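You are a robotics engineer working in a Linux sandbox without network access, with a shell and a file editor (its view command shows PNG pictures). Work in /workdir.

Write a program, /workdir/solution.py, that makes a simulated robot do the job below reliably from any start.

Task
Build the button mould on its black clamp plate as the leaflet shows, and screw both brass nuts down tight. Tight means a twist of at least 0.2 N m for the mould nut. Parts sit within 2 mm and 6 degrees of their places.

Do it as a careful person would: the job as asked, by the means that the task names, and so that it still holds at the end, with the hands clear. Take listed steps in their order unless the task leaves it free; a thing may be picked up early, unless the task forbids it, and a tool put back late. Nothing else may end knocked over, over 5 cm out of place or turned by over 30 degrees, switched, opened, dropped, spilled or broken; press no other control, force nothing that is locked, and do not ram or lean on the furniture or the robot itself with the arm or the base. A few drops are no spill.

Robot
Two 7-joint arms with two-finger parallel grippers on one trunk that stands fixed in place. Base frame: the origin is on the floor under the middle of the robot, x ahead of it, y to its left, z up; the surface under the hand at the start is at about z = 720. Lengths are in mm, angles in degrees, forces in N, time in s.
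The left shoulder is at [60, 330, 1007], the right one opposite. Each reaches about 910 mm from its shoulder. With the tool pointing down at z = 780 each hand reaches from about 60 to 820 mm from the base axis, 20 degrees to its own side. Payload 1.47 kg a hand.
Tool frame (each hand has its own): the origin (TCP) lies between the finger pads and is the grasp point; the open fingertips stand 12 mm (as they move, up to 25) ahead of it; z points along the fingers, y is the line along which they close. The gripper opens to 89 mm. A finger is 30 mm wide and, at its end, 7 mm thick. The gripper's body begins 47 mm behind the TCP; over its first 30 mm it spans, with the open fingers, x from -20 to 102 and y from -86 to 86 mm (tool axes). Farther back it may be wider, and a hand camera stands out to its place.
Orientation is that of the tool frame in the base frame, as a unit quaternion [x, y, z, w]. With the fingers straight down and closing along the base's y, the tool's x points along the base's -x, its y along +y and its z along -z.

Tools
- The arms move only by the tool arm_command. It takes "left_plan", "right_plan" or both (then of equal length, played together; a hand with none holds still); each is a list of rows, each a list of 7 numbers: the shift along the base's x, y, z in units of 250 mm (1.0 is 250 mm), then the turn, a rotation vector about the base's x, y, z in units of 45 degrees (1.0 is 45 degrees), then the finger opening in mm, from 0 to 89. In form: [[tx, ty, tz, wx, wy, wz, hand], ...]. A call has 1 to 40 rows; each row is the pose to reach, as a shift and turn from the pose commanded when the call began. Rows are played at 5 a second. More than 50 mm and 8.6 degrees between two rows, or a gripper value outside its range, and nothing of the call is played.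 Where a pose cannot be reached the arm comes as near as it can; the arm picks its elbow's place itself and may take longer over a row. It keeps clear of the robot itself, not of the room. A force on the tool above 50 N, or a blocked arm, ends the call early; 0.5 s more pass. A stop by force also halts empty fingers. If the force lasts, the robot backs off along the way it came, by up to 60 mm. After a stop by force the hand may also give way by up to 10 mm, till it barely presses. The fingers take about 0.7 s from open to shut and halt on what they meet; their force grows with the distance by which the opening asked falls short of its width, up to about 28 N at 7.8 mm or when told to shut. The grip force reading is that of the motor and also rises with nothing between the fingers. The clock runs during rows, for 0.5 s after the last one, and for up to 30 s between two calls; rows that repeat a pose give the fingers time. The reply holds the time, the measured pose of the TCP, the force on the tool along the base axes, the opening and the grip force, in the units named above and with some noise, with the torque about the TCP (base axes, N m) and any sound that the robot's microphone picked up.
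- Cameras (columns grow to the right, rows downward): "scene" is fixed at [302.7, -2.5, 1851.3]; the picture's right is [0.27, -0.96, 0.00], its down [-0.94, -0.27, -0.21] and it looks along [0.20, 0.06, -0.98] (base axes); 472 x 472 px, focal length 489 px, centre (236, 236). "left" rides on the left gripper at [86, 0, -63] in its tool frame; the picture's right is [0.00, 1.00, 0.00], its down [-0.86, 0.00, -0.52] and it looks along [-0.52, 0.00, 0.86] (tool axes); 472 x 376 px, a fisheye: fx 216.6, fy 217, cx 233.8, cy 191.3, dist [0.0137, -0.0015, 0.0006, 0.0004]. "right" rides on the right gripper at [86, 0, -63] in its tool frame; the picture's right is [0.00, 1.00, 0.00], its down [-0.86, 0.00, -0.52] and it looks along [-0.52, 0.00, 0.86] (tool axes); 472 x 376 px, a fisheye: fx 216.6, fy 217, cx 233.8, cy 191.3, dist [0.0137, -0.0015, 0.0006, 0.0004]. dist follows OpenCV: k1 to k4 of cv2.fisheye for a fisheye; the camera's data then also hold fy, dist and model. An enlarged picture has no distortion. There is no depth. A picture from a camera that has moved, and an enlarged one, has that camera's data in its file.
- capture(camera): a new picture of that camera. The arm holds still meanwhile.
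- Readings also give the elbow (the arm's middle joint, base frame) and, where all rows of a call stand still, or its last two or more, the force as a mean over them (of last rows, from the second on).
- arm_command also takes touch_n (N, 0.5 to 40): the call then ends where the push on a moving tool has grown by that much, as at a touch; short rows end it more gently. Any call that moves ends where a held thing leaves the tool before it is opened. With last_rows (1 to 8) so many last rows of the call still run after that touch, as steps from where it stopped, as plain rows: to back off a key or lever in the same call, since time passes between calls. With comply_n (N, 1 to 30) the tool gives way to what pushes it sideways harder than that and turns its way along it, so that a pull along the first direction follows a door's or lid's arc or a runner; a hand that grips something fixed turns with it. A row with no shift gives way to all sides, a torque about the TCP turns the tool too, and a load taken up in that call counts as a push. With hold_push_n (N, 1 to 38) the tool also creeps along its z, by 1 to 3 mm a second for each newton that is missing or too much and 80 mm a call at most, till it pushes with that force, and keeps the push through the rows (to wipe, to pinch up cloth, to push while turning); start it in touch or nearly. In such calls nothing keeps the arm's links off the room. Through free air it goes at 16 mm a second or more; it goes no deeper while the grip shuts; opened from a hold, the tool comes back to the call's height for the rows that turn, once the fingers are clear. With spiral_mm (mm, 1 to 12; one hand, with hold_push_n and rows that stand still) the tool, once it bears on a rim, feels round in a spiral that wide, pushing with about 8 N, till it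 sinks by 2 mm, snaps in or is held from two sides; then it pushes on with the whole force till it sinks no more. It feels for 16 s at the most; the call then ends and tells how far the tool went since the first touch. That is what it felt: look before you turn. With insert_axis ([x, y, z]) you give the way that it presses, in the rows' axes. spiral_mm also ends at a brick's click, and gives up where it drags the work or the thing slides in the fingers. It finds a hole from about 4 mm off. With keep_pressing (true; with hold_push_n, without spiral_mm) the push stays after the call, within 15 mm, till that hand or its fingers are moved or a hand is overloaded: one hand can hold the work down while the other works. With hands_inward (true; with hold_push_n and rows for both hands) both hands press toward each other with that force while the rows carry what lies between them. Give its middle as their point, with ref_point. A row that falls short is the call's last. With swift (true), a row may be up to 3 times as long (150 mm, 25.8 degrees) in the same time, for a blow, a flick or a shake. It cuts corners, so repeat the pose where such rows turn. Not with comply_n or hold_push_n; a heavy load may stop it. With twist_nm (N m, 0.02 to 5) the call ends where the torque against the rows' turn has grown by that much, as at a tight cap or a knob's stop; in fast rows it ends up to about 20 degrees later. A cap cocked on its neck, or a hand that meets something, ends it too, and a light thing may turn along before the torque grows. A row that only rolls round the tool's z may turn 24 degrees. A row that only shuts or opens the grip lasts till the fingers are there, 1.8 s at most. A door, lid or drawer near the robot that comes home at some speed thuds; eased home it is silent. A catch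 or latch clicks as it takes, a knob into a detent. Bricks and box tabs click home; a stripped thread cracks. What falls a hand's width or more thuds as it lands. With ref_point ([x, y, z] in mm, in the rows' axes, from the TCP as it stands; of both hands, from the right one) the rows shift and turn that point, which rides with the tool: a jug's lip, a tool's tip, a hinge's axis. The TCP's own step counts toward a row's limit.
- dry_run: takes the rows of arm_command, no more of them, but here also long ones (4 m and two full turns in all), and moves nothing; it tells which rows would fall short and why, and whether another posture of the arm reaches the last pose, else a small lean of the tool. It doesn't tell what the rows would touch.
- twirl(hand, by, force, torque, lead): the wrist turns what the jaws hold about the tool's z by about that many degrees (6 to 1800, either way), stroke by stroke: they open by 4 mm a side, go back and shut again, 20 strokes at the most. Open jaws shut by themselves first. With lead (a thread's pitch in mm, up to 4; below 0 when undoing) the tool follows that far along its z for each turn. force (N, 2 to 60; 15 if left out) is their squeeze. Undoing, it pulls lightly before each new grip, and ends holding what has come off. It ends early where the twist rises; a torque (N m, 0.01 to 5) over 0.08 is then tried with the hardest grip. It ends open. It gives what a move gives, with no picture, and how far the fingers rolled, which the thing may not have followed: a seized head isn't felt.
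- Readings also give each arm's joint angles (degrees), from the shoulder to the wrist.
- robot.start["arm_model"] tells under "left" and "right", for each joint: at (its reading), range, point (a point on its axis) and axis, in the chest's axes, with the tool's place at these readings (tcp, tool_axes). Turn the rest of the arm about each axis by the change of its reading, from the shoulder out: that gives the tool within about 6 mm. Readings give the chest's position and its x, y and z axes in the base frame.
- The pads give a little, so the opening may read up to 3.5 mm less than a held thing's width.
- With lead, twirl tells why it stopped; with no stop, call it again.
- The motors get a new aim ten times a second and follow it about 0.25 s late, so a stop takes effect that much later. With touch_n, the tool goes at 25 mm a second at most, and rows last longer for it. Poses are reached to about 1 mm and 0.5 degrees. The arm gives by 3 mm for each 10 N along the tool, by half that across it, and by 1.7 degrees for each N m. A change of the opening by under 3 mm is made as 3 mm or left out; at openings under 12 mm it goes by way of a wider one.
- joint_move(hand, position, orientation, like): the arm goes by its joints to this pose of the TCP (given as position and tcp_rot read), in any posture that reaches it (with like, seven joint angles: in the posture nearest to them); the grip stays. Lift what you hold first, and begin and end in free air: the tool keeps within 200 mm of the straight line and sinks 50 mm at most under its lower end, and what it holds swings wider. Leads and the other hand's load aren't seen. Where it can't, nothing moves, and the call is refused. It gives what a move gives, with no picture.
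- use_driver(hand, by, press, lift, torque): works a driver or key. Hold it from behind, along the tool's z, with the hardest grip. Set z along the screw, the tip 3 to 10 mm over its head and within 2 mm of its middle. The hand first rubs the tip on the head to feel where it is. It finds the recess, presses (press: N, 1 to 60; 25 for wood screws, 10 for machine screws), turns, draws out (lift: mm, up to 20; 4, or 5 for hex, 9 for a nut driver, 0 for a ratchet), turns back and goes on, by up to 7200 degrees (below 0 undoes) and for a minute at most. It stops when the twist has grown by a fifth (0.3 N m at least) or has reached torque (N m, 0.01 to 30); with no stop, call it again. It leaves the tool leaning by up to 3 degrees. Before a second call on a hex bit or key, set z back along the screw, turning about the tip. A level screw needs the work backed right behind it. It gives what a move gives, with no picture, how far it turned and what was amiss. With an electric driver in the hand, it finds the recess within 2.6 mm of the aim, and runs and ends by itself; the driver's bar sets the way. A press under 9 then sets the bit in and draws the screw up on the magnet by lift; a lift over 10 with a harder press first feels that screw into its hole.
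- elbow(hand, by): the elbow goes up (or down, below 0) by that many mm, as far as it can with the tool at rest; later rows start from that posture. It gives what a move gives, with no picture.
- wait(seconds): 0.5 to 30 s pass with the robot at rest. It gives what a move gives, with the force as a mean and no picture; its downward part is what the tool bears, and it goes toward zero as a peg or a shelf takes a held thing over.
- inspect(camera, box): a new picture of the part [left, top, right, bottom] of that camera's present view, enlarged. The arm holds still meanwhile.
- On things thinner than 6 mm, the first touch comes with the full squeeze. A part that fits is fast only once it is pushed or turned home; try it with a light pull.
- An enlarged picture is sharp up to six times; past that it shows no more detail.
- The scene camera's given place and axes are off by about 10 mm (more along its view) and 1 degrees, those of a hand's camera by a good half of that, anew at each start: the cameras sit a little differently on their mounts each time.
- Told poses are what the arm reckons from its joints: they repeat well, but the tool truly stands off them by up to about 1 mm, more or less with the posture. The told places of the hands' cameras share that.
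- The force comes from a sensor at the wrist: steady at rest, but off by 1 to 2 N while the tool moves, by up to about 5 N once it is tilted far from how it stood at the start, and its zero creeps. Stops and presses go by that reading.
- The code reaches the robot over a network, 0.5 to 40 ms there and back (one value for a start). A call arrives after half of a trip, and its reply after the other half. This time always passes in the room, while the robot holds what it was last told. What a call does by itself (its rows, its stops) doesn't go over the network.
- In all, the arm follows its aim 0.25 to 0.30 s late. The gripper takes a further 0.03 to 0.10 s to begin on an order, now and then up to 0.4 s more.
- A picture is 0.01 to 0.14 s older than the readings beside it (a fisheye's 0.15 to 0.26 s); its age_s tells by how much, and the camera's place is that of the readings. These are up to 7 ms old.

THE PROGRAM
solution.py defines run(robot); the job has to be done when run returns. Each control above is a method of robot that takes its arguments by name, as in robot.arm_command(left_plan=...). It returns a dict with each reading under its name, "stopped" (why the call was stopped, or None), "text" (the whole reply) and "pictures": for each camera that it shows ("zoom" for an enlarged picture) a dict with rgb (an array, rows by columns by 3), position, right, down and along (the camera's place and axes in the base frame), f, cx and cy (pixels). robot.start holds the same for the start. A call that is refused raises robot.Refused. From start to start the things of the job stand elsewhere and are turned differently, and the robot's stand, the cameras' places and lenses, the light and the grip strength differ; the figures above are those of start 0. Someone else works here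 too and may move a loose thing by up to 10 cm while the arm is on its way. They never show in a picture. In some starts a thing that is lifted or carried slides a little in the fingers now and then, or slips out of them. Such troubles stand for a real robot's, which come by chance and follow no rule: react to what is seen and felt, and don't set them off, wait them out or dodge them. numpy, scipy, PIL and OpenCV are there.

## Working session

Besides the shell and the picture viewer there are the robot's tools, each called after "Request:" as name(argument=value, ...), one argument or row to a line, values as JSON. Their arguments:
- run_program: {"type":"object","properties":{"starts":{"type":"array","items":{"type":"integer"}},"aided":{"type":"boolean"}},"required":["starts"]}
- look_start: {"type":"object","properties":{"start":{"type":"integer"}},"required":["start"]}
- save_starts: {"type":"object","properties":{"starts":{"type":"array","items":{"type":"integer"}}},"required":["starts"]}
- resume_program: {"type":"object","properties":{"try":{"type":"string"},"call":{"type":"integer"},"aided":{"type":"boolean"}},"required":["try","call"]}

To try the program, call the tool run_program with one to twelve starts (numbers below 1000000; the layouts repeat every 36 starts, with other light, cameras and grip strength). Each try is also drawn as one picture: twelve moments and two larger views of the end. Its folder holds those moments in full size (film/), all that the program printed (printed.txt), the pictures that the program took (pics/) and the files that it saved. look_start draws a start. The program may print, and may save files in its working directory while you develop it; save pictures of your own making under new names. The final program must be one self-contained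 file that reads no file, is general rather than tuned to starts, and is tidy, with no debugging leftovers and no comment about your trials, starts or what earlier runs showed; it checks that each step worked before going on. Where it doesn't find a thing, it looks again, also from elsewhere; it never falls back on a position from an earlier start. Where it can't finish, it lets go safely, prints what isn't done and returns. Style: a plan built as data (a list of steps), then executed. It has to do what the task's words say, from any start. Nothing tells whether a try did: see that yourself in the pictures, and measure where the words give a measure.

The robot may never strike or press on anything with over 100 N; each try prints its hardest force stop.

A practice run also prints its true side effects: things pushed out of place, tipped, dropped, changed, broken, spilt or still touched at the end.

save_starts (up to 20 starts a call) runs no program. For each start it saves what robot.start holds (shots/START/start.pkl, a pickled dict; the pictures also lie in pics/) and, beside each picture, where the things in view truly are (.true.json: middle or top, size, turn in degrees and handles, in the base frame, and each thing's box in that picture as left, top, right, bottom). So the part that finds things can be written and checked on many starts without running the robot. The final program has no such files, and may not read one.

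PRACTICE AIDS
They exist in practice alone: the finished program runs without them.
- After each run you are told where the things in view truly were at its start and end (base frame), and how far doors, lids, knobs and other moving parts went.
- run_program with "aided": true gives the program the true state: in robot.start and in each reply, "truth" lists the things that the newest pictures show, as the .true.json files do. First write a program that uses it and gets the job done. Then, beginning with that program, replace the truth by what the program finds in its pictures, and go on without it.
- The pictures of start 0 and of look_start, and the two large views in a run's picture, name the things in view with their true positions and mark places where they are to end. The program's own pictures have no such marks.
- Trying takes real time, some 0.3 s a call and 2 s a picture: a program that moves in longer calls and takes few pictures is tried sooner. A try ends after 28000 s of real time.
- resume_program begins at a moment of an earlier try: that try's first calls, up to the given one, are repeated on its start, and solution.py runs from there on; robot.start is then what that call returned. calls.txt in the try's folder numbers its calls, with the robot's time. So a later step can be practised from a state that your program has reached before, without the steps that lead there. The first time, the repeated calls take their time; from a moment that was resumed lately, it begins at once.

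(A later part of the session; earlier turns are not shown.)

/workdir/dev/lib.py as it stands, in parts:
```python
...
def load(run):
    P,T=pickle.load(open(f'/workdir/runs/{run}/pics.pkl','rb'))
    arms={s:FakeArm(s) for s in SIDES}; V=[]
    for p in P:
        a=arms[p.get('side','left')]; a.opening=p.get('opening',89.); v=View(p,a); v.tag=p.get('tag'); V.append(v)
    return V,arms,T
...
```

```bash
cd /workdir && sed -n '/checkpoint 16/,$p' runs/025_start6/log.txt | grep -vE "rated|close " | cut -c1-200 | head -70
```

```text
[507 846] checkpoint 16 real 848 cpu 101
[507 846] CHOICE inf inf 1.2
[507 846] SHIFT mould nut right [ 571.63 -259.36   15.  ] lean 0 to [445.  30.  45.]
[509 849]   overhead [-0.71  0.54  0.  ] 1.0
[512 857]   hover [-0.64  0.43  0.  ] 0.9
[514 860]   shut 25.5 [-0.45  0.23  0.32  0.13 -0.1   0.07] [0.  0.  0.2] [ 0.    0.   -0.01]
[515 860]   noted [-0.22  0.15  0.   -0.   -0.   -0.  ]  25.5 
[519 870]   in hand [-0.03 -0.03  0.03  0.    0.07 -0.  ] (0, 0, 0, 0.98) 25.5 
[521 873]     set down [ 0.31 -0.12  0.46] [-0.1 -0.3  0.4]
[523 876] CHOICE inf inf 1.2
[523 876] SHIFT mould nut right [445.27  29.81  44.99] lean 0 to [445.  30.  45.]
[525 879]   overhead [ 0.12 -0.07  0.  ] 1.0
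[528 886]   hover [-0.75  0.28  0.  ] 0.86
[530 889]   shut 25.5 [ 0.22 -0.33 -0.28  0.17  0.19  0.07] [0.4 0.  0.3] [ 0.02 -0.01  0.  ]
[531 889]   noted [ 0.22  0.69  0.   -0.   -0.    0.  ]  25.5 
[535 898]   in hand [-0.02 -0.    0.01  0.    0.04  0.  ] (0, 0, 0, 1.0) 25.5 
[537 901]     set down [0.47 0.26 0.28] [ 0.  -0.3  0.4]
[539 904] CHOICE inf inf 1.2
[539 904] SHIFT mould nut right [445.43  30.17  44.99] lean 0 to [445.  30.  45.]
[541 907]   overhead [ 0.29  0.01 -0.  ] 1.0
[544 914]   hover [-0.7   0.07 -0.  ] 0.85
[546 918]   shut 25.5 [0.06 0.12 0.22 0.06 0.15 0.07] [-0.4  0.   0. ] [ 0.   -0.07  0.  ]
[547 918]   noted [ 0.19  0.24 -0.   -0.   -0.   -0.  ]  25.5 
[551 926]   in hand [ 0.01 -0.   -0.01 -0.   -0.02 -0.  ] (0, 0, 0, 1.0) 25.5 
[553 929]     set down [0.54 0.33 0.54] [-0.2 -0.5  0.1]
[555 932] CHOICE inf inf 1.2
[555 932] SHIFT mould nut right [445.55  30.34  44.99] lean 0 to [445.  30.  45.]
[557 935]   overhead [ 0.17 -0.1   0.  ] 1.0
[560 942]   hover [-0.61  0.23  0.  ] 0.84
[562 945]   shut 25.5 [ 0.16  0.06  0.42 -0.32 -0.13 -0.04] [-0.2 -0.4  0. ] [ 0.07 -0.04 -0.01]
[563 945]   noted [ 0.24  0.15 -0.   -0.   -0.    0.  ]  25.5 
[567 954]   in hand [-0.01 -0.01 -0.01 -0.    0.02 -0.  ] (0, 0, 0, 0.98) 25.5 
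[569 957]     set down [-0.2   0.07  0.09] [-0.6 -0.1  0.3]
[571 960] CHOICE inf inf 1.2
[571 960] SHIFT mould nut right [444.79  30.06  44.99] lean 0 to [445.  30.  45.]
[573 962]   overhead [ 1.08 -0.26 -0.  ] 1.0
[576 970]   hover [-1.    0.17 -0.  ] 0.85
[578 973]   shut 25.2 [-0.11  0.39  0.22 -0.19  0.17 -0.04] [ 0.1 -0.6  0.7] [ 0.05 -0.06  0.  ]
[579 973]   noted [-0.5  -0.17 -0.    0.   -0.   -0.  ]  25.2 
[583 982]   in hand [-0.01  0.01 -0.03 -0.    0.01  0.  ] (0, 0, 0, 0.98) 25.2 
[585 985]     set down [-0.45  0.26  0.56] [ 0.2 -0.3  0.6]
[587 988] CHOICE inf inf 1.2
[587 988] SHIFT mould nut right [444.55  30.25  44.99] lean 0 to [445.  30.  45.]
[589 990]   overhead [ 0.41 -0.22  0.  ] 1.0
[592 997]   hover [-0.62  0.2   0.  ] 0.84
[594 1001]   shut 25.2 [-0.07 -0.23 -0.18 -0.06 -0.15 -0.04] [-0.2 -0.6  0.1] [ 0.04 -0.05 -0.01]
[595 1001]   noted [-0.16  0.5   0.    0.    0.    0.  ]  25.2 
[599 1010]   in hand [-0.02 -0.01  0.01 -0.    0.05 -0.  ] (0, 0, 0, 1.0) 25.2 
[601 1012]     set down [-0.25  0.19  0.22] [ 0.1 -0.5  0. ]
[603 1015] TROUBLE no hand can get at the mould nut
[609 1022] stock 2 of 2 gone [] new []
[609 1022] CHOICE inf inf 1.2
[609 1022] SHIFT mould nut left [444.75  29.69 -45.01] lean 0 to [505.  30. -30.]
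[611 1025]   overhead [ 0.25  0.2  -0.  ] 1.0
[614 1032]   hover [-0.04  0.21 -0.  ] 0.99
[616 1036]   shut 25.2 [-0.12  0.14 -0.08 -0.19 -0.17  0.17] [ 0.1 -0.7  0. ] [0.11 0.03 0.  ]
[617 1036]   noted [ 0.19 -0.22 -0.   -0.   -0.   -0.  ]  25.2 
[619 1039]     !stopped arm_command stopped in row 4 (left hand): the held thing left the tool; the commanded pose is now the measured one
[619 1039] TROUBLE the left hand did not get there (stopped in row 4 (left hand): the held thing left the tool; the commanded pose is now the measured one)
[629 1047] stock 2 of 2 gone [] new [('mould nut', 404, 6, 720, 0)]
[629 1047] CHOICE inf inf 1.2
[629 1047] SHIFT mould nut right [404.08   6.14  45.  ] lean 0 to [505. -30.  30.]
[632 1054]   overhead [ 0.65 -0.63  0.  ] 1.0
[635 1062]   hover [-0.86  0.68  0.  ] 0.9
[637 1065]   shut 25.5 [ 0.27  0.16  0.32  0.04 -0.11 -0.03] [-0.2 -0.6  0. ] [ 0.07 -0.07  0.  ]
[638 1065]   noted [-0.11  0.19 -0.   -0.   -0.    0.  ]  25.5 
[642 1074]   in hand [ 0.01 -0.01  0.03  0.   -0.01 -0.  ] (0, 0, 0, 1.0) 25.5 
[644 1077]     set down [0.41 0.07 0.26] [ 0.1 -0.5  0. ]
[646 1080] CHOICE inf inf 1.2
[646 1080] SHIFT mould nut right [505.54 -29.96  29.99] lean 0 to [505. -30.  30.]
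```

```bash
cd /workdir && sed -n '/checkpoint 2 /,$p' runs/025_start12/log.txt | cut -c1-260 | head -70
```

```text
[140 230] checkpoint 2 real 296 cpu 61
[140 230] STEP ejector pin (-17, 0, 20) left 3.5 [734.62  32.51 724.   -29.92] lean 20 hold [-8.42  0.   70.27] yaw at seat 0
[143 238]   overhead [-0.2  -0.36 -0.  ] 1.0
[146 243]   hover [-0.1  -0.14 -0.  ] 1.0
[148 248]   shut 6.0 [-0.2  -0.75 -0.74 -0.2  -0.28 -0.08] [ 0.7 -0.9  1.2] [0.19 0.08 0.03]
[149 248]   noted [-0.09  0.87 -0.    0.   -0.   -0.  ]  6.0 truth [ 0.99 -0.68  0.23] tilt 0
[151 251]     !stopped arm_command stopped in row 6 (left hand): the held thing left the tool; the commanded pose is now the measured one
[151 251] TROUBLE the left hand did not get there (stopped in row 6 (left hand): the held thing left the tool; the commanded pose is now the measured one)
[156 256]   check 0 [-1.03  1.65 -0.24  0.32  2.22  0.  ] 0.5
[156 256]   check 4 [ 0.44 -0.46  3.8   0.2   1.19  0.  ] 0.41
[162 264]   rated [('fallen ejector pin', 0.35, 0.62, 762, 27, 730, 11), ('fallen ejector pin', 0.25, 0.54, 627, 45, 734, 1), ('fallen ejector pin', 0.26, 0.49, 754, 25, 734, 10), ('fallen ejector pin', 0.17, 0.56, 743, 24, 734, -171)]
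[167 281]    close fallen ejector pin 0.17 0.5 0.45 [757.34  29.02 731.64  -1.77  20.19   6.2 ]
[167 281]    close fallen ejector pin 0.17 0.48 0.45 [758.94  24.75 730.72  -5.64  18.46  18.96]
[167 281]    close fallen ejector pin 0.16 0.32 0.33 [ 744.99   25.07  734.4    -4.6    -4.02 -172.18]
[167 281]    close fallen ejector pin 0.17 0.5 0.45 [757.3   28.53 733.02  -1.28  15.36   5.84]
[167 281]    close fallen ejector pin 0.17 0.48 0.43 [758.55  25.49 729.9   -7.65  15.34  16.66]
[167 281]    close fallen ejector pin 0.16 0.32 0.29 [ 744.43   24.1   730.81   -4.     -3.75 -171.83]
[171 286]    close fallen ejector pin 0.17 0.38 0.25 [ 612.62   48.36  734.     -0.     -0.   -179.36]
[171 286]    close fallen ejector pin 0.2 0.32 0.24 [627.1   48.36 734.     0.     0.    -0.51]
[171 286]    close fallen ejector pin 0.15 0.23 0.25 [626.63  32.34 734.     0.     0.     3.45]
[171 286]    close fallen ejector pin 0.17 0.38 0.3 [ 613.49   47.46  730.05   -3.22    0.7  -179.48]
[171 286]    close fallen ejector pin 0.2 0.32 0.29 [628.04  47.44 729.78   0.1   -3.    -0.13]
[171 286]    close fallen ejector pin 0.15 0.23 0.27 [626.7   32.61 733.72  -0.55  -2.61   2.7 ]
[175 293]    close ejector pin 0.6 0.18 0.16 [733.27  31.52 724.     0.     0.    90.1 ]
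[175 293]    close fallen ejector pin 0.16 0.37 0.36 [ 744.41   25.37  734.38   -4.6    -3.99 -171.83]
[175 293]    close fallen ejector pin 0.12 0.39 0.38 [718.35  26.23 735.93   0.     0.    90.38]
[175 293]    close ejector pin 0.6 0.18 0.3 [729.52  31.48 724.83   3.22   8.99  89.92]
[175 293]    close fallen ejector pin 0.16 0.37 0.42 [ 743.97   24.94  731.72   -8.81   -3.7  -172.24]
[175 293]    close fallen ejector pin 0.12 0.39 0.39 [718.14  26.02 733.76  -0.52   0.42  90.42]
[179 298] stock 15 of 16 gone ['ejector pin'] new []
[220 321]   rated [('ejector pin', 0.6, 0.56, 734, -114, 724, 90), ('ejector pin', 0.6, 0.33, 733, 34, 724, 90), ('fallen ejector pin', 0.32, 0.5, 606, -98, 734, 1), ('fallen ejector pin', 0.3, 0.51, 674, 309, 736, 69)]
[224 356]    close fallen ejector pin 0.12 0.4 0.36 [ 717.43 -104.37  736.     -0.     -0.    -90.08]
[224 356]    close fallen ejector pin 0.1 0.38 0.35 [ 750.53 -104.28  735.93    0.      0.    -89.46]
[224 356]    close ejector pin 0.6 0.09 0.1 [ 735.13 -111.48  724.      0.      0.     90.14]
[224 356]    close fallen ejector pin 0.12 0.4 0.41 [ 717.17 -104.35  732.95    0.19   -0.05  -90.09]
[224 356]    close fallen ejector pin 0.1 0.38 0.31 [ 750.52 -104.5   736.02    0.05    0.04  -89.45]
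[224 356]    close ejector pin 0.6 0.09 0.21 [ 737.51 -111.73  723.59    2.06   -7.44   90.02]
[229 366]    close ejector pin 0.6 0.26 0.27 [735.15  33.12 724.     0.     0.    90.14]
[229 366]    close fallen ejector pin 0.11 0.39 0.38 [718.26  26.18 736.     0.     0.    90.16]
[229 366]    close fallen ejector pin 0.17 0.46 0.41 [ 744.06   24.69  734.35   -4.43   -1.72 -169.24]
[229 366]    close ejector pin 0.6 0.26 0.26 [735.51  33.49 730.19  -1.65   0.77  90.14]
[229 366]    close fallen ejector pin 0.11 0.39 0.35 [718.16  25.84 734.35  -1.37   1.49  90.25]
[229 366]    close fallen ejector pin 0.17 0.46 0.42 [ 744.02   24.09  732.61   -7.85   -0.26 -171.1 ]
[233 372]    close fallen ejector pin 0.19 0.45 0.45 [673.33 309.74 736.31   1.66  -2.97  68.61]
[233 372]    close fallen ejector pin 0.21 0.34 0.29 [654.83 331.7  738.     0.     0.    -0.5 ]
[233 372]    close fallen ejector pin 0.16 0.26 0.23 [ 664.32  331.34  736.54   -4.48    0.03 -179.27]
[233 372]    close fallen ejector pin 0.19 0.45 0.45 [673.26 309.52 733.23   2.23  -2.84  69.2 ]
[233 372]    close fallen ejector pin 0.21 0.34 0.33 [654.67 332.76 745.32  -0.26   6.31  -0.15]
[233 372]    close fallen ejector pin 0.16 0.26 0.31 [658.18 332.36 743.57   5.51   0.25 179.89]
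[237 378]    close fallen ejector pin 0.2 0.46 0.49 [ 538.93  367.38  736.33   -3.29   -1.85 -111.74]
[237 378]    close fallen ejector pin 0.14 0.34 0.3 [535.06 357.44 736.37   1.65  -2.98  68.78]
[237 378]    close fallen ejector pin 0.11 0.33 0.27 [560.39 349.61 737.93   0.     0.   161.2 ]
[237 378]    close fallen ejector pin 0.2 0.46 0.49 [ 538.92  363.64  728.8   -12.85   -7.38 -111.78]
[237 378]    close fallen ejector pin 0.14 0.34 0.13 [535.91 359.47 733.52  -0.08  -0.26  68.54]
[237 378]    close fallen ejector pin 0.11 0.33 0.3 [560.71 349.49 734.73  -2.29  -0.62 160.82]
[237 378] stock 15 of 16 gone [] new []
[237 378] TROUBLE no ejector pin was found
[281 407]   rated [('ejector pin', 0.6, 0.45, 734, -65, 724, 90), ('fallen ejector pin', 0.24, 0.68, 186, 270, 720, 89), ('fallen ejector pin', 0.22, 0.61, 179, -100, 720, -89), ('fallen ejector pin', 0.21, 0.61, 178, 289, 720, 91)]
[285 441]    close ejector pin 0.6 0.11 0.09 [733.75 -63.13 724.     0.     0.    90.12]
[285 441]    close fallen ejector pin 0.1 0.28 0.28 [717.35 -43.09 736.     0.     0.    90.77]
[285 441]    close fallen ejector pin 0.1 0.26 0.25 [717.43 -59.65 736.    -0.    -0.   -90.11]
[285 441]    close ejector pin 0.6 0.11 0.17 [737.27 -62.93 724.14   2.38  -7.97  89.98]
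[285 441]    close fallen ejector pin 0.1 0.28 0.29 [717.2  -41.55 734.5    0.83  -0.62  90.73]
[285 441]    close fallen ejector pin 0.1 0.26 0.27 [717.23 -60.62 733.33  -1.21  -1.66 -89.93]
[287 450]     MISS [ 60.28 -40.95  -6.63   0.52  -1.74  -3.29] [ 0.6 -0.8 -0.8]
[288 451]     MISS [ 60.22 -40.85  -6.85   0.52  -1.85  -3.29] [ 0.2 -0.7 -0.6]
[288 451] TROUBLE the left hand did not get there (out of reach)
[289 452]     MISS [-216.11  192.6    28.23    0.66   -6.85   -3.27] [ 0.  -0.6 -0.4]
[290 452]     MISS [-216.26  192.6    28.4     0.66   -6.85   -3.27] [ 0.1 -0.6 -0.4]
[290 452] TROUBLE the left hand did not get there (out of reach)
```

```bash
cd /workdir && python - <<'E'
import glob,json,pickle
for d in sorted(glob.glob('shots/*'),key=lambda s:int(s.split('/')[1])):
    f=glob.glob(d+'/pics/*scene*.true.json') or glob.glob(d+'/**/*scene*.true.json',recursive=True)
    t=json.load(open(f[0])); t=t if isinstance(t,list) else t.get('things',t)
    pins=[x for x in t if 'pin' in x['name'] and 'centre' in x]
    cl=[x for x in t if 'clamp' in x['name']]
    print(d.split('/')[1],[x.get('centre',x.get('top')) for x in cl],[x['centre'] for x in pins][:2])
E
grep -E "^(28[5-9]|29[0-1]) " -A12 runs/025_start12/raw.txt | grep -E "^[0-9]+ |left_pos|left_joint|short|stopped" | cut -c1-330 | head -30; ls runs/025_start12/ov | sed -n 14,30p
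```

```text
0 [] [[735.0, 132.0, 754.0], [735.0, 84.0, 754.0]]
1 [] []
2 [] [[735.0, 82.0, 754.0], [735.0, 34.0, 754.0]]
3 [] [[735.0, -18.0, 754.0], [735.0, -66.0, 754.0]]
4 [] [[785.0, 32.0, 754.0], [785.0, -16.0, 754.0]]
5 [] [[735.0, 82.0, 754.0], [735.0, 34.0, 754.0]]
6 [] [[835.0, -18.0, 754.0], [835.0, -66.0, 754.0]]
7 [] [[735.0, 82.0, 754.0], [735.0, 34.0, 754.0]]
8 [] [[735.0, 182.0, 754.0]]
9 [] [[735.0, 132.0, 754.0], [735.0, 84.0, 754.0]]
10 [] [[735.0, 132.0, 754.0], [735.0, 84.0, 754.0]]
11 [] [[735.0, -18.0, 754.0], [735.0, -66.0, 754.0]]
12 [] [[735.0, 32.0, 754.0], [735.0, -16.0, 754.0]]
13 [] [[785.0, 132.0, 754.0], [785.0, 84.0, 754.0]]
14 [] [[735.0, -18.0, 754.0], [735.0, -66.0, 754.0]]
15 [] [[735.0, 82.0, 754.0], [735.0, 34.0, 754.0]]
16 [] [[735.0, 32.0, 754.0], [735.0, -16.0, 754.0]]
17 [] [[785.0, 132.0, 754.0], [785.0, 84.0, 754.0]]
285 inspect 3.85 times; it has an f, cx and cy of its own
286 arm_command clock: 446.1
left_position: [460.1, 459.8, 979.9]
left_joint angles: [-17.3, -9.8, -0.7, 125.3, 0.0, 64.4, -0.1]
287 arm_command clock: 449.8
left_position: [170.5, 255.5, 892.0]
left_joint angles: [66.8, -102.8, -17.9, 181.2, -25.6, 98.8, 69.1]
left hand out of reach, approached as far as the arm can: row 10 (row 10: the arm would meet the robot's body; short by 29.0 mm and 1.0 degrees)
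288 arm_command clock: 450.6
left_position: [170.4, 255.4, 892.2]
left_joint angles: [66.8, -102.7, -17.9, 181.1, -25.6, 98.7, 69.1]
left hand out of reach, approached as far as the arm can: row 1 (row 1: the arm would meet the robot's body; short by 37.0 mm and 2.0 degrees)
289 arm_command clock: 451.5
left_position: [171.9, 257.4, 893.3]
left_joint angles: [66.4, -102.9, -18.3, 180.9, -26.0, 99.0, 68.6]
left hand out of reach, approached as far as the arm can: row 2 (row 2: the arm would meet the robot's body; short by 39.0 mm and 1.0 degrees)
290 arm_command clock: 452.3
left_position: [171.8, 257.4, 893.1]
left_joint angles: [66.4, -102.8, -18.3, 181.0, -26.0, 99.0, 68.6]
left hand out of reach, approached as far as the arm can: row 1 (row 1: the arm would meet the robot's body; short by 42.0 mm and 1.0 degrees)
291 arm_command clock: 453.2
left_position: [171.9, 257.4, 893.2]
left_joint angles: [66.4, -102.8, -18.3, 180.9, -26.0, 99.0, 68.6]
left hand out of reach, approached as far as the arm can: row 2 (row 2: the arm would meet the robot's body; short by 40.0 mm and 1.0 degrees)
0132_hand.jpg
0135_hand.jpg
0138_check.jpg
0143_over.jpg
0146_hover.jpg
0149_note.jpg
0154_check.jpg
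0165_close10.jpg
0165_close11.jpg
0165_close12.jpg
0165_close30.jpg
0165_close31.jpg
0165_close32.jpg
0169_close10.jpg
0169_close11.jpg
0169_close12.jpg
0169_close30.jpg
```

```bash
cd /workdir && sed -n '/checkpoint 4 /,/checkpoint 6 /p' runs/025_start0/log.txt | cut -c1-230 | grep -vE "close .* 0\.[0-5][0-9]* \[" | head -90; cat dev/mont.py
```

```text
[163 262] checkpoint 4 real 322 cpu 59
[163 262] STEP return spring (38, 0, 34) left 4.3 [ 485.79 -148.25  720.    -45.  ] lean 0 hold [ 0.    0.   29.92] yaw at seat -90
[165 267]   overhead [-0.66  0.39  0.  ] 1.0
[168 274]   hover [-0.16 -0.23  0.  ] 1.0
[170 278]   shut 14.1 [ 0.01 -0.1   0.02  0.04  0.11  0.18] [-0.1  0.  -0.5] [ 0.03 -0.02  0.  ]
[171 278]   noted [ 0.05  0.26 -0.    0.    0.    0.  ]  14.1 truth [-0.07 -0.79 -0.08] tilt 0
[173 282]     !stopped arm_command stopped in row 10 (left hand): the held thing left the tool; the commanded pose is now the measured one
[173 282]     !sound thud
[173 282] TROUBLE the left hand did not get there (stopped in row 10 (left hand): the held thing left the tool; the commanded pose is now the measured one)
[179 287]   check 0 [ 0.04  0.37 -0.48  0.12  0.01  0.  ] 0.24
[179 287]   check 4 [0.08 0.53 4.59 0.36 0.02 0.  ] 0.24
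[179 287]   check 8 [-1.35  0.37  8.61  0.25 -0.4   0.  ] 0.18
[179 287]   check 12 [-0.63  0.77 12.26 -0.06 -0.24 -0.  ] 0.32
[179 287]   check 16 [-0.87  0.43 17.36 -0.04 -0.32  0.  ] 0.32
[179 287]   check 20 [-0.77  0.3  19.09  0.03 -0.23 -0.  ] 0.26
[179 287]   check 24 [-0.83  0.44 24.02 -0.17 -0.15  0.  ] 0.32
[179 287]   check 28 [-0.51  0.24 28.43 -0.09 -0.07 -0.  ] 0.25
[184 291]   rated [('fallen return spring', 0.32, 0.74, 536, 90, 720, 150), ('return spring', 0.22, 0.57, 541, 89, 720, 0), ('return spring', 0.2, 0.58, 535, 93, 720, 0), ('return spring', 0.17, 0.32, 635, 239, 738, 0)]
[188 297]    close fallen return spring 0.16 0.74 0.69 [537.1   91.13 720.     0.     0.   150.36]
[188 297] stock 14 of 14 gone [] new [('fallen return spring', 537, 91, 720, 150)]
[188 297] CHOICE inf 5.5 2.7
[188 297] LIFT fallen return spring right [537.1   91.13 720.     0.     0.   150.36] to [505.   -90.   731.33] roll 97 3
[192 307]   overhead [-2.86  2.06 -1.21] 0.85
[195 315]   hover [ 2.12 -1.01 -0.49] 0.83
[197 319]   shut 14.1 [-0.5   0.53 -0.19  0.26 -0.03  0.05] [ 0.9 -1.   0.7] [0.18 0.2  0.01]
[198 319]   noted [-1.6  -0.33 -0.    0.    0.    1.22]  14.1 truth [3.73 0.34 0.87] tilt 90
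[202 331]   in hand [ 0.33 -0.11 -0.26 -0.02 -0.62 -0.01] (0, 0, 0, 0.97) 14.1 truth [ 3.06 -0.23  0.33] tilt 165
[204 334]     set down [ 0.15  0.3  -4.08] [ 0.1 -2.5  3.2]
[211 340] stock 14 of 14 gone [] new []
[211 340] STEP return spring (38, 0, 34) left 4.3 [498.05 -94.45 720.   -45.  ] lean 0 hold [ 0.    0.   29.92] yaw at seat -90
[216 354]   overhead [-0.77  0.01  0.  ] 1.0
[219 361]   hover [-0.05  0.75  0.  ] 1.0
[221 365]   shut 14.1 [ 0.54 -0.16 -0.08  0.    0.    0.13] [ 0.3 -0.3 -0.4] [0.06 0.03 0.  ]
[222 365]   noted [-0.13  0.28 -0.    0.    0.    0.  ]  14.1 truth [ 0.54 -0.75 -0.02] tilt 180
[225 370]   mould [-0.45 -0.23  0.08] 0.97 at point [ 0.18 -0.45]
[228 374]   in hand [-0.05 -0.   -0.06  0.    0.06  0.  ] (0, 0, 0, 1.0) 14.1 truth [ 0.04 -0.05  0.24] tilt 180
[230 382]     down [ 0.44 -0.25 -0.14] [-0.5 -0.1  0.2] [ 0.05 -0.06  0.  ]
[231 382]   hidden
[231 382]     lowered [ 0.26  0.48 -0.14  0.08 -0.02  0.02]
[236 387]   check 0 [ 0.29  0.65 -0.29 -0.18  0.14  0.  ] 0.99
[236 387] checkpoint 5 real 412 cpu 68
[236 387] STEP return spring (-38, 0, 34) right 4.2 [674.26 -98.53 720.    15.  ] lean 0 hold [ 0.    0.   29.92] yaw at seat 90
[239 395]   overhead [-0.05  0.39  0.  ] 1.0
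[242 402]   hover [-0.24  0.31  0.  ] 1.0
[244 406]   shut 13.4 [-0.14  0.55  0.22  0.13 -0.1   0.05] [ 0.3 -0.1  0.7] [0.01 0.03 0.  ]
[245 406]   noted [-0.01 -0.55  0.    0.    0.    0.  ]  13.4 truth [ 0.09  0.48 -0.12] tilt 0
[247 410]     !stopped arm_command stopped in row 13 (right hand): the held thing left the tool; the commanded pose is now the measured one
[247 410]     !sound thud
[247 410] TROUBLE the right hand did not get there (stopped in row 13 (right hand): the held thing left the tool; the commanded pose is now the measured one)
[253 415]   check 0 [-0.11  0.39  0.03  0.05 -0.01  0.  ] 0.12
[253 415]   check 4 [-0.55  0.87  4.27  0.05 -0.16  0.  ] 0.19
[253 415]   check 8 [-0.5  -0.07  8.29  0.09 -0.1  -0.  ] 0.11
[253 415]   check 12 [-0.75  0.1  12.26 -0.01 -0.14  0.  ] 0.25
[253 415]   check 16 [-1.01  0.14 16.88 -0.   -0.24  0.  ] 0.27
[253 415]   check 20 [-0.79  0.24 19.72  0.01 -0.12 -0.  ] 0.26
[253 415]   check 24 [-0.64  0.27 23.86 -0.14 -0.08 -0.  ] 0.27
[253 415]   check 28 [-0.62  0.47 28.45 -0.21 -0.03 -0.  ] 0.27
[258 419]   rated [('fallen return spring', 0.3, 0.61, 624, -66, 720, 100), ('return spring', 0.23, 0.55, 624, -65, 720, 0), ('fallen return spring', 0.15, 0.5, 721, -78, 745, 90), ('fallen return spring', 0.16, 0.4, 594, 6, 754, 
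[262 426]    close fallen return spring 0.23 0.83 0.77 [624.23 -67.07 720.     0.     0.   103.03]
[262 426] stock 13 of 13 gone [] new [('fallen return spring', 624, -67, 720, 103)]
[262 426] CHOICE inf inf 6.4
[262 426] SHIFT fallen return spring right [624.23 -67.07 103.03] lean 30 to [445.  15.  60.]
[264 432]   overhead [0.62 0.43 0.19] 0.71
[267 440]   hover [-0.4  -0.24 -0.06] 0.89
[269 443]   shut 0.0 [-0.12  1.18 -2.86 -0.19  0.08 -0.26] [ 0.2 -2.2  4.9] [ 0.02 -0.06  0.02]
[270 445] TROUBLE the fingers missed the fallen return spring
[275 449]   rated [('fallen return spring', 0.33, 0.56, 630, -63, 720, 99), ('return spring', 0.27, 0.5, 629, -62, 720, 0), ('fallen return spring', 0.16, 0.41, 594, 7, 754, -180), ('fallen return spring', 0.2, 0.31, 628, 84, 754,
[279 457]    close fallen return spring 0.21 0.78 0.83 [630.78 -62.62 720.     0.     0.   101.01]
[279 457] stock 13 of 13 gone ['fallen return spring'] new [('fallen return spring', 631, -63, 720, 101)]
[279 457] CHOICE inf inf 11.2
[279 457] SHIFT fallen return spring right [630.78 -62.62 101.01] lean 40 to [445.  15.  60.]
[281 463]   overhead [-0.67  0.43  0.04] 0.68
[284 470]   hover [ 0.3  -0.72 -5.22] 0.8
[286 474]   shut 0.0 [ 0.17  0.06 -1.25  0.09  0.08  0.08] [ 0.  -1.9  3.5] [ 0.05 -0.07 -0.02]
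[287 476] TROUBLE the fingers missed the fallen return spring
[292 480] stock 13 of 13 gone [] new []
[292 480] CHOICE inf inf 15.0
[292 480] SHIFT fallen return spring right [632.76 -61.69  94.61] lean 40 to [445.  15.  60.]
[294 486]   overhead [-2.89 -0.12  5.47] 0.79
[297 493]   hover [0.24 0.12 0.36] 0.87
[299 497]   shut 0.0 [-0.25 -0.09 -0.16  0.06  0.03 -0.16] [-0.2 -0.9  0.9] [ 0.02 -0.07  0.01]
[300 498] TROUBLE the fingers missed the fallen return spring
[305 502] stock 13 of 13 gone [] new []
[305 502] CHOICE inf inf 13.0
[305 502] SHIFT fallen return spring right [633.3  -65.02 -80.12] lean 0 to [445.  15.  60.]
[307 507]   overhead [-3.7   1.34 -3.79] 0.75
[310 515]   hover [ 0.08 -0.53 -0.09] 0.85
[312 518]   shut 13.4 [ 0.29  0.53 -0.29  0.01 -0.16  0.08] [0.2 0.2 0.7] [-0.03  0.03  0.01]
[313 518]   noted [-0.69 -0.61 -0.   -0.   -0.    0.02]  13.4 truth [-0.63  0.27  0.2 ] tilt 90
[317 530]   in hand [-0.04  0.01 -0.03  0.    0.06  0.01] (0, 0, 0, 0.94) 13.4 truth [ 0.22 -0.08  0.22] tilt 90
import sys, numpy as np
from PIL import Image, ImageDraw
def mont(files, out, cols=3, scale=1.0, label=True):
    ims=[Image.open(f).convert('RGB') if isinstance(f,str) else Image.fromarray(f) for f in files]
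    if scale!=1: ims=[i.resize((int(i.width*scale),int(i.height*scale)),Image.LANCZOS) for i in ims]
    w=max(i.width for i in ims); h=max(i.height for i in ims)
    rows=(len(ims)+cols-1)//cols
    M=Image.new('RGB',(w*min(cols,len(ims)),h*rows))
    for k,i in enumerate(ims):
        M.paste(i,((k%cols)*w,(k//cols)*h))
        if label and isinstance(files[k],str): ImageDraw.Draw(M).text(((k%cols)*w+3,(k//cols)*h+3),files[k].split('/')[-1],fill=(0,255,255))
    M.save(out)
if __name__=='__main__':
    mont(sys.argv[4:], sys.argv[1], int(sys.argv[2]), float(sys.argv[3]))
```

```bash
cd /workdir && python dev/mont.py /tmp/a.png 4 0.55 runs/025_start12/ov/0165_close1{0,1}.jpg runs/025_start12/ov/0165_close30.jpg runs/025_start12/ov/0227_close12.jpg runs/025_start0/ov/02{64_over,67_hover,84_hover,97_hover}.jpg
```

```text
(no output)
```

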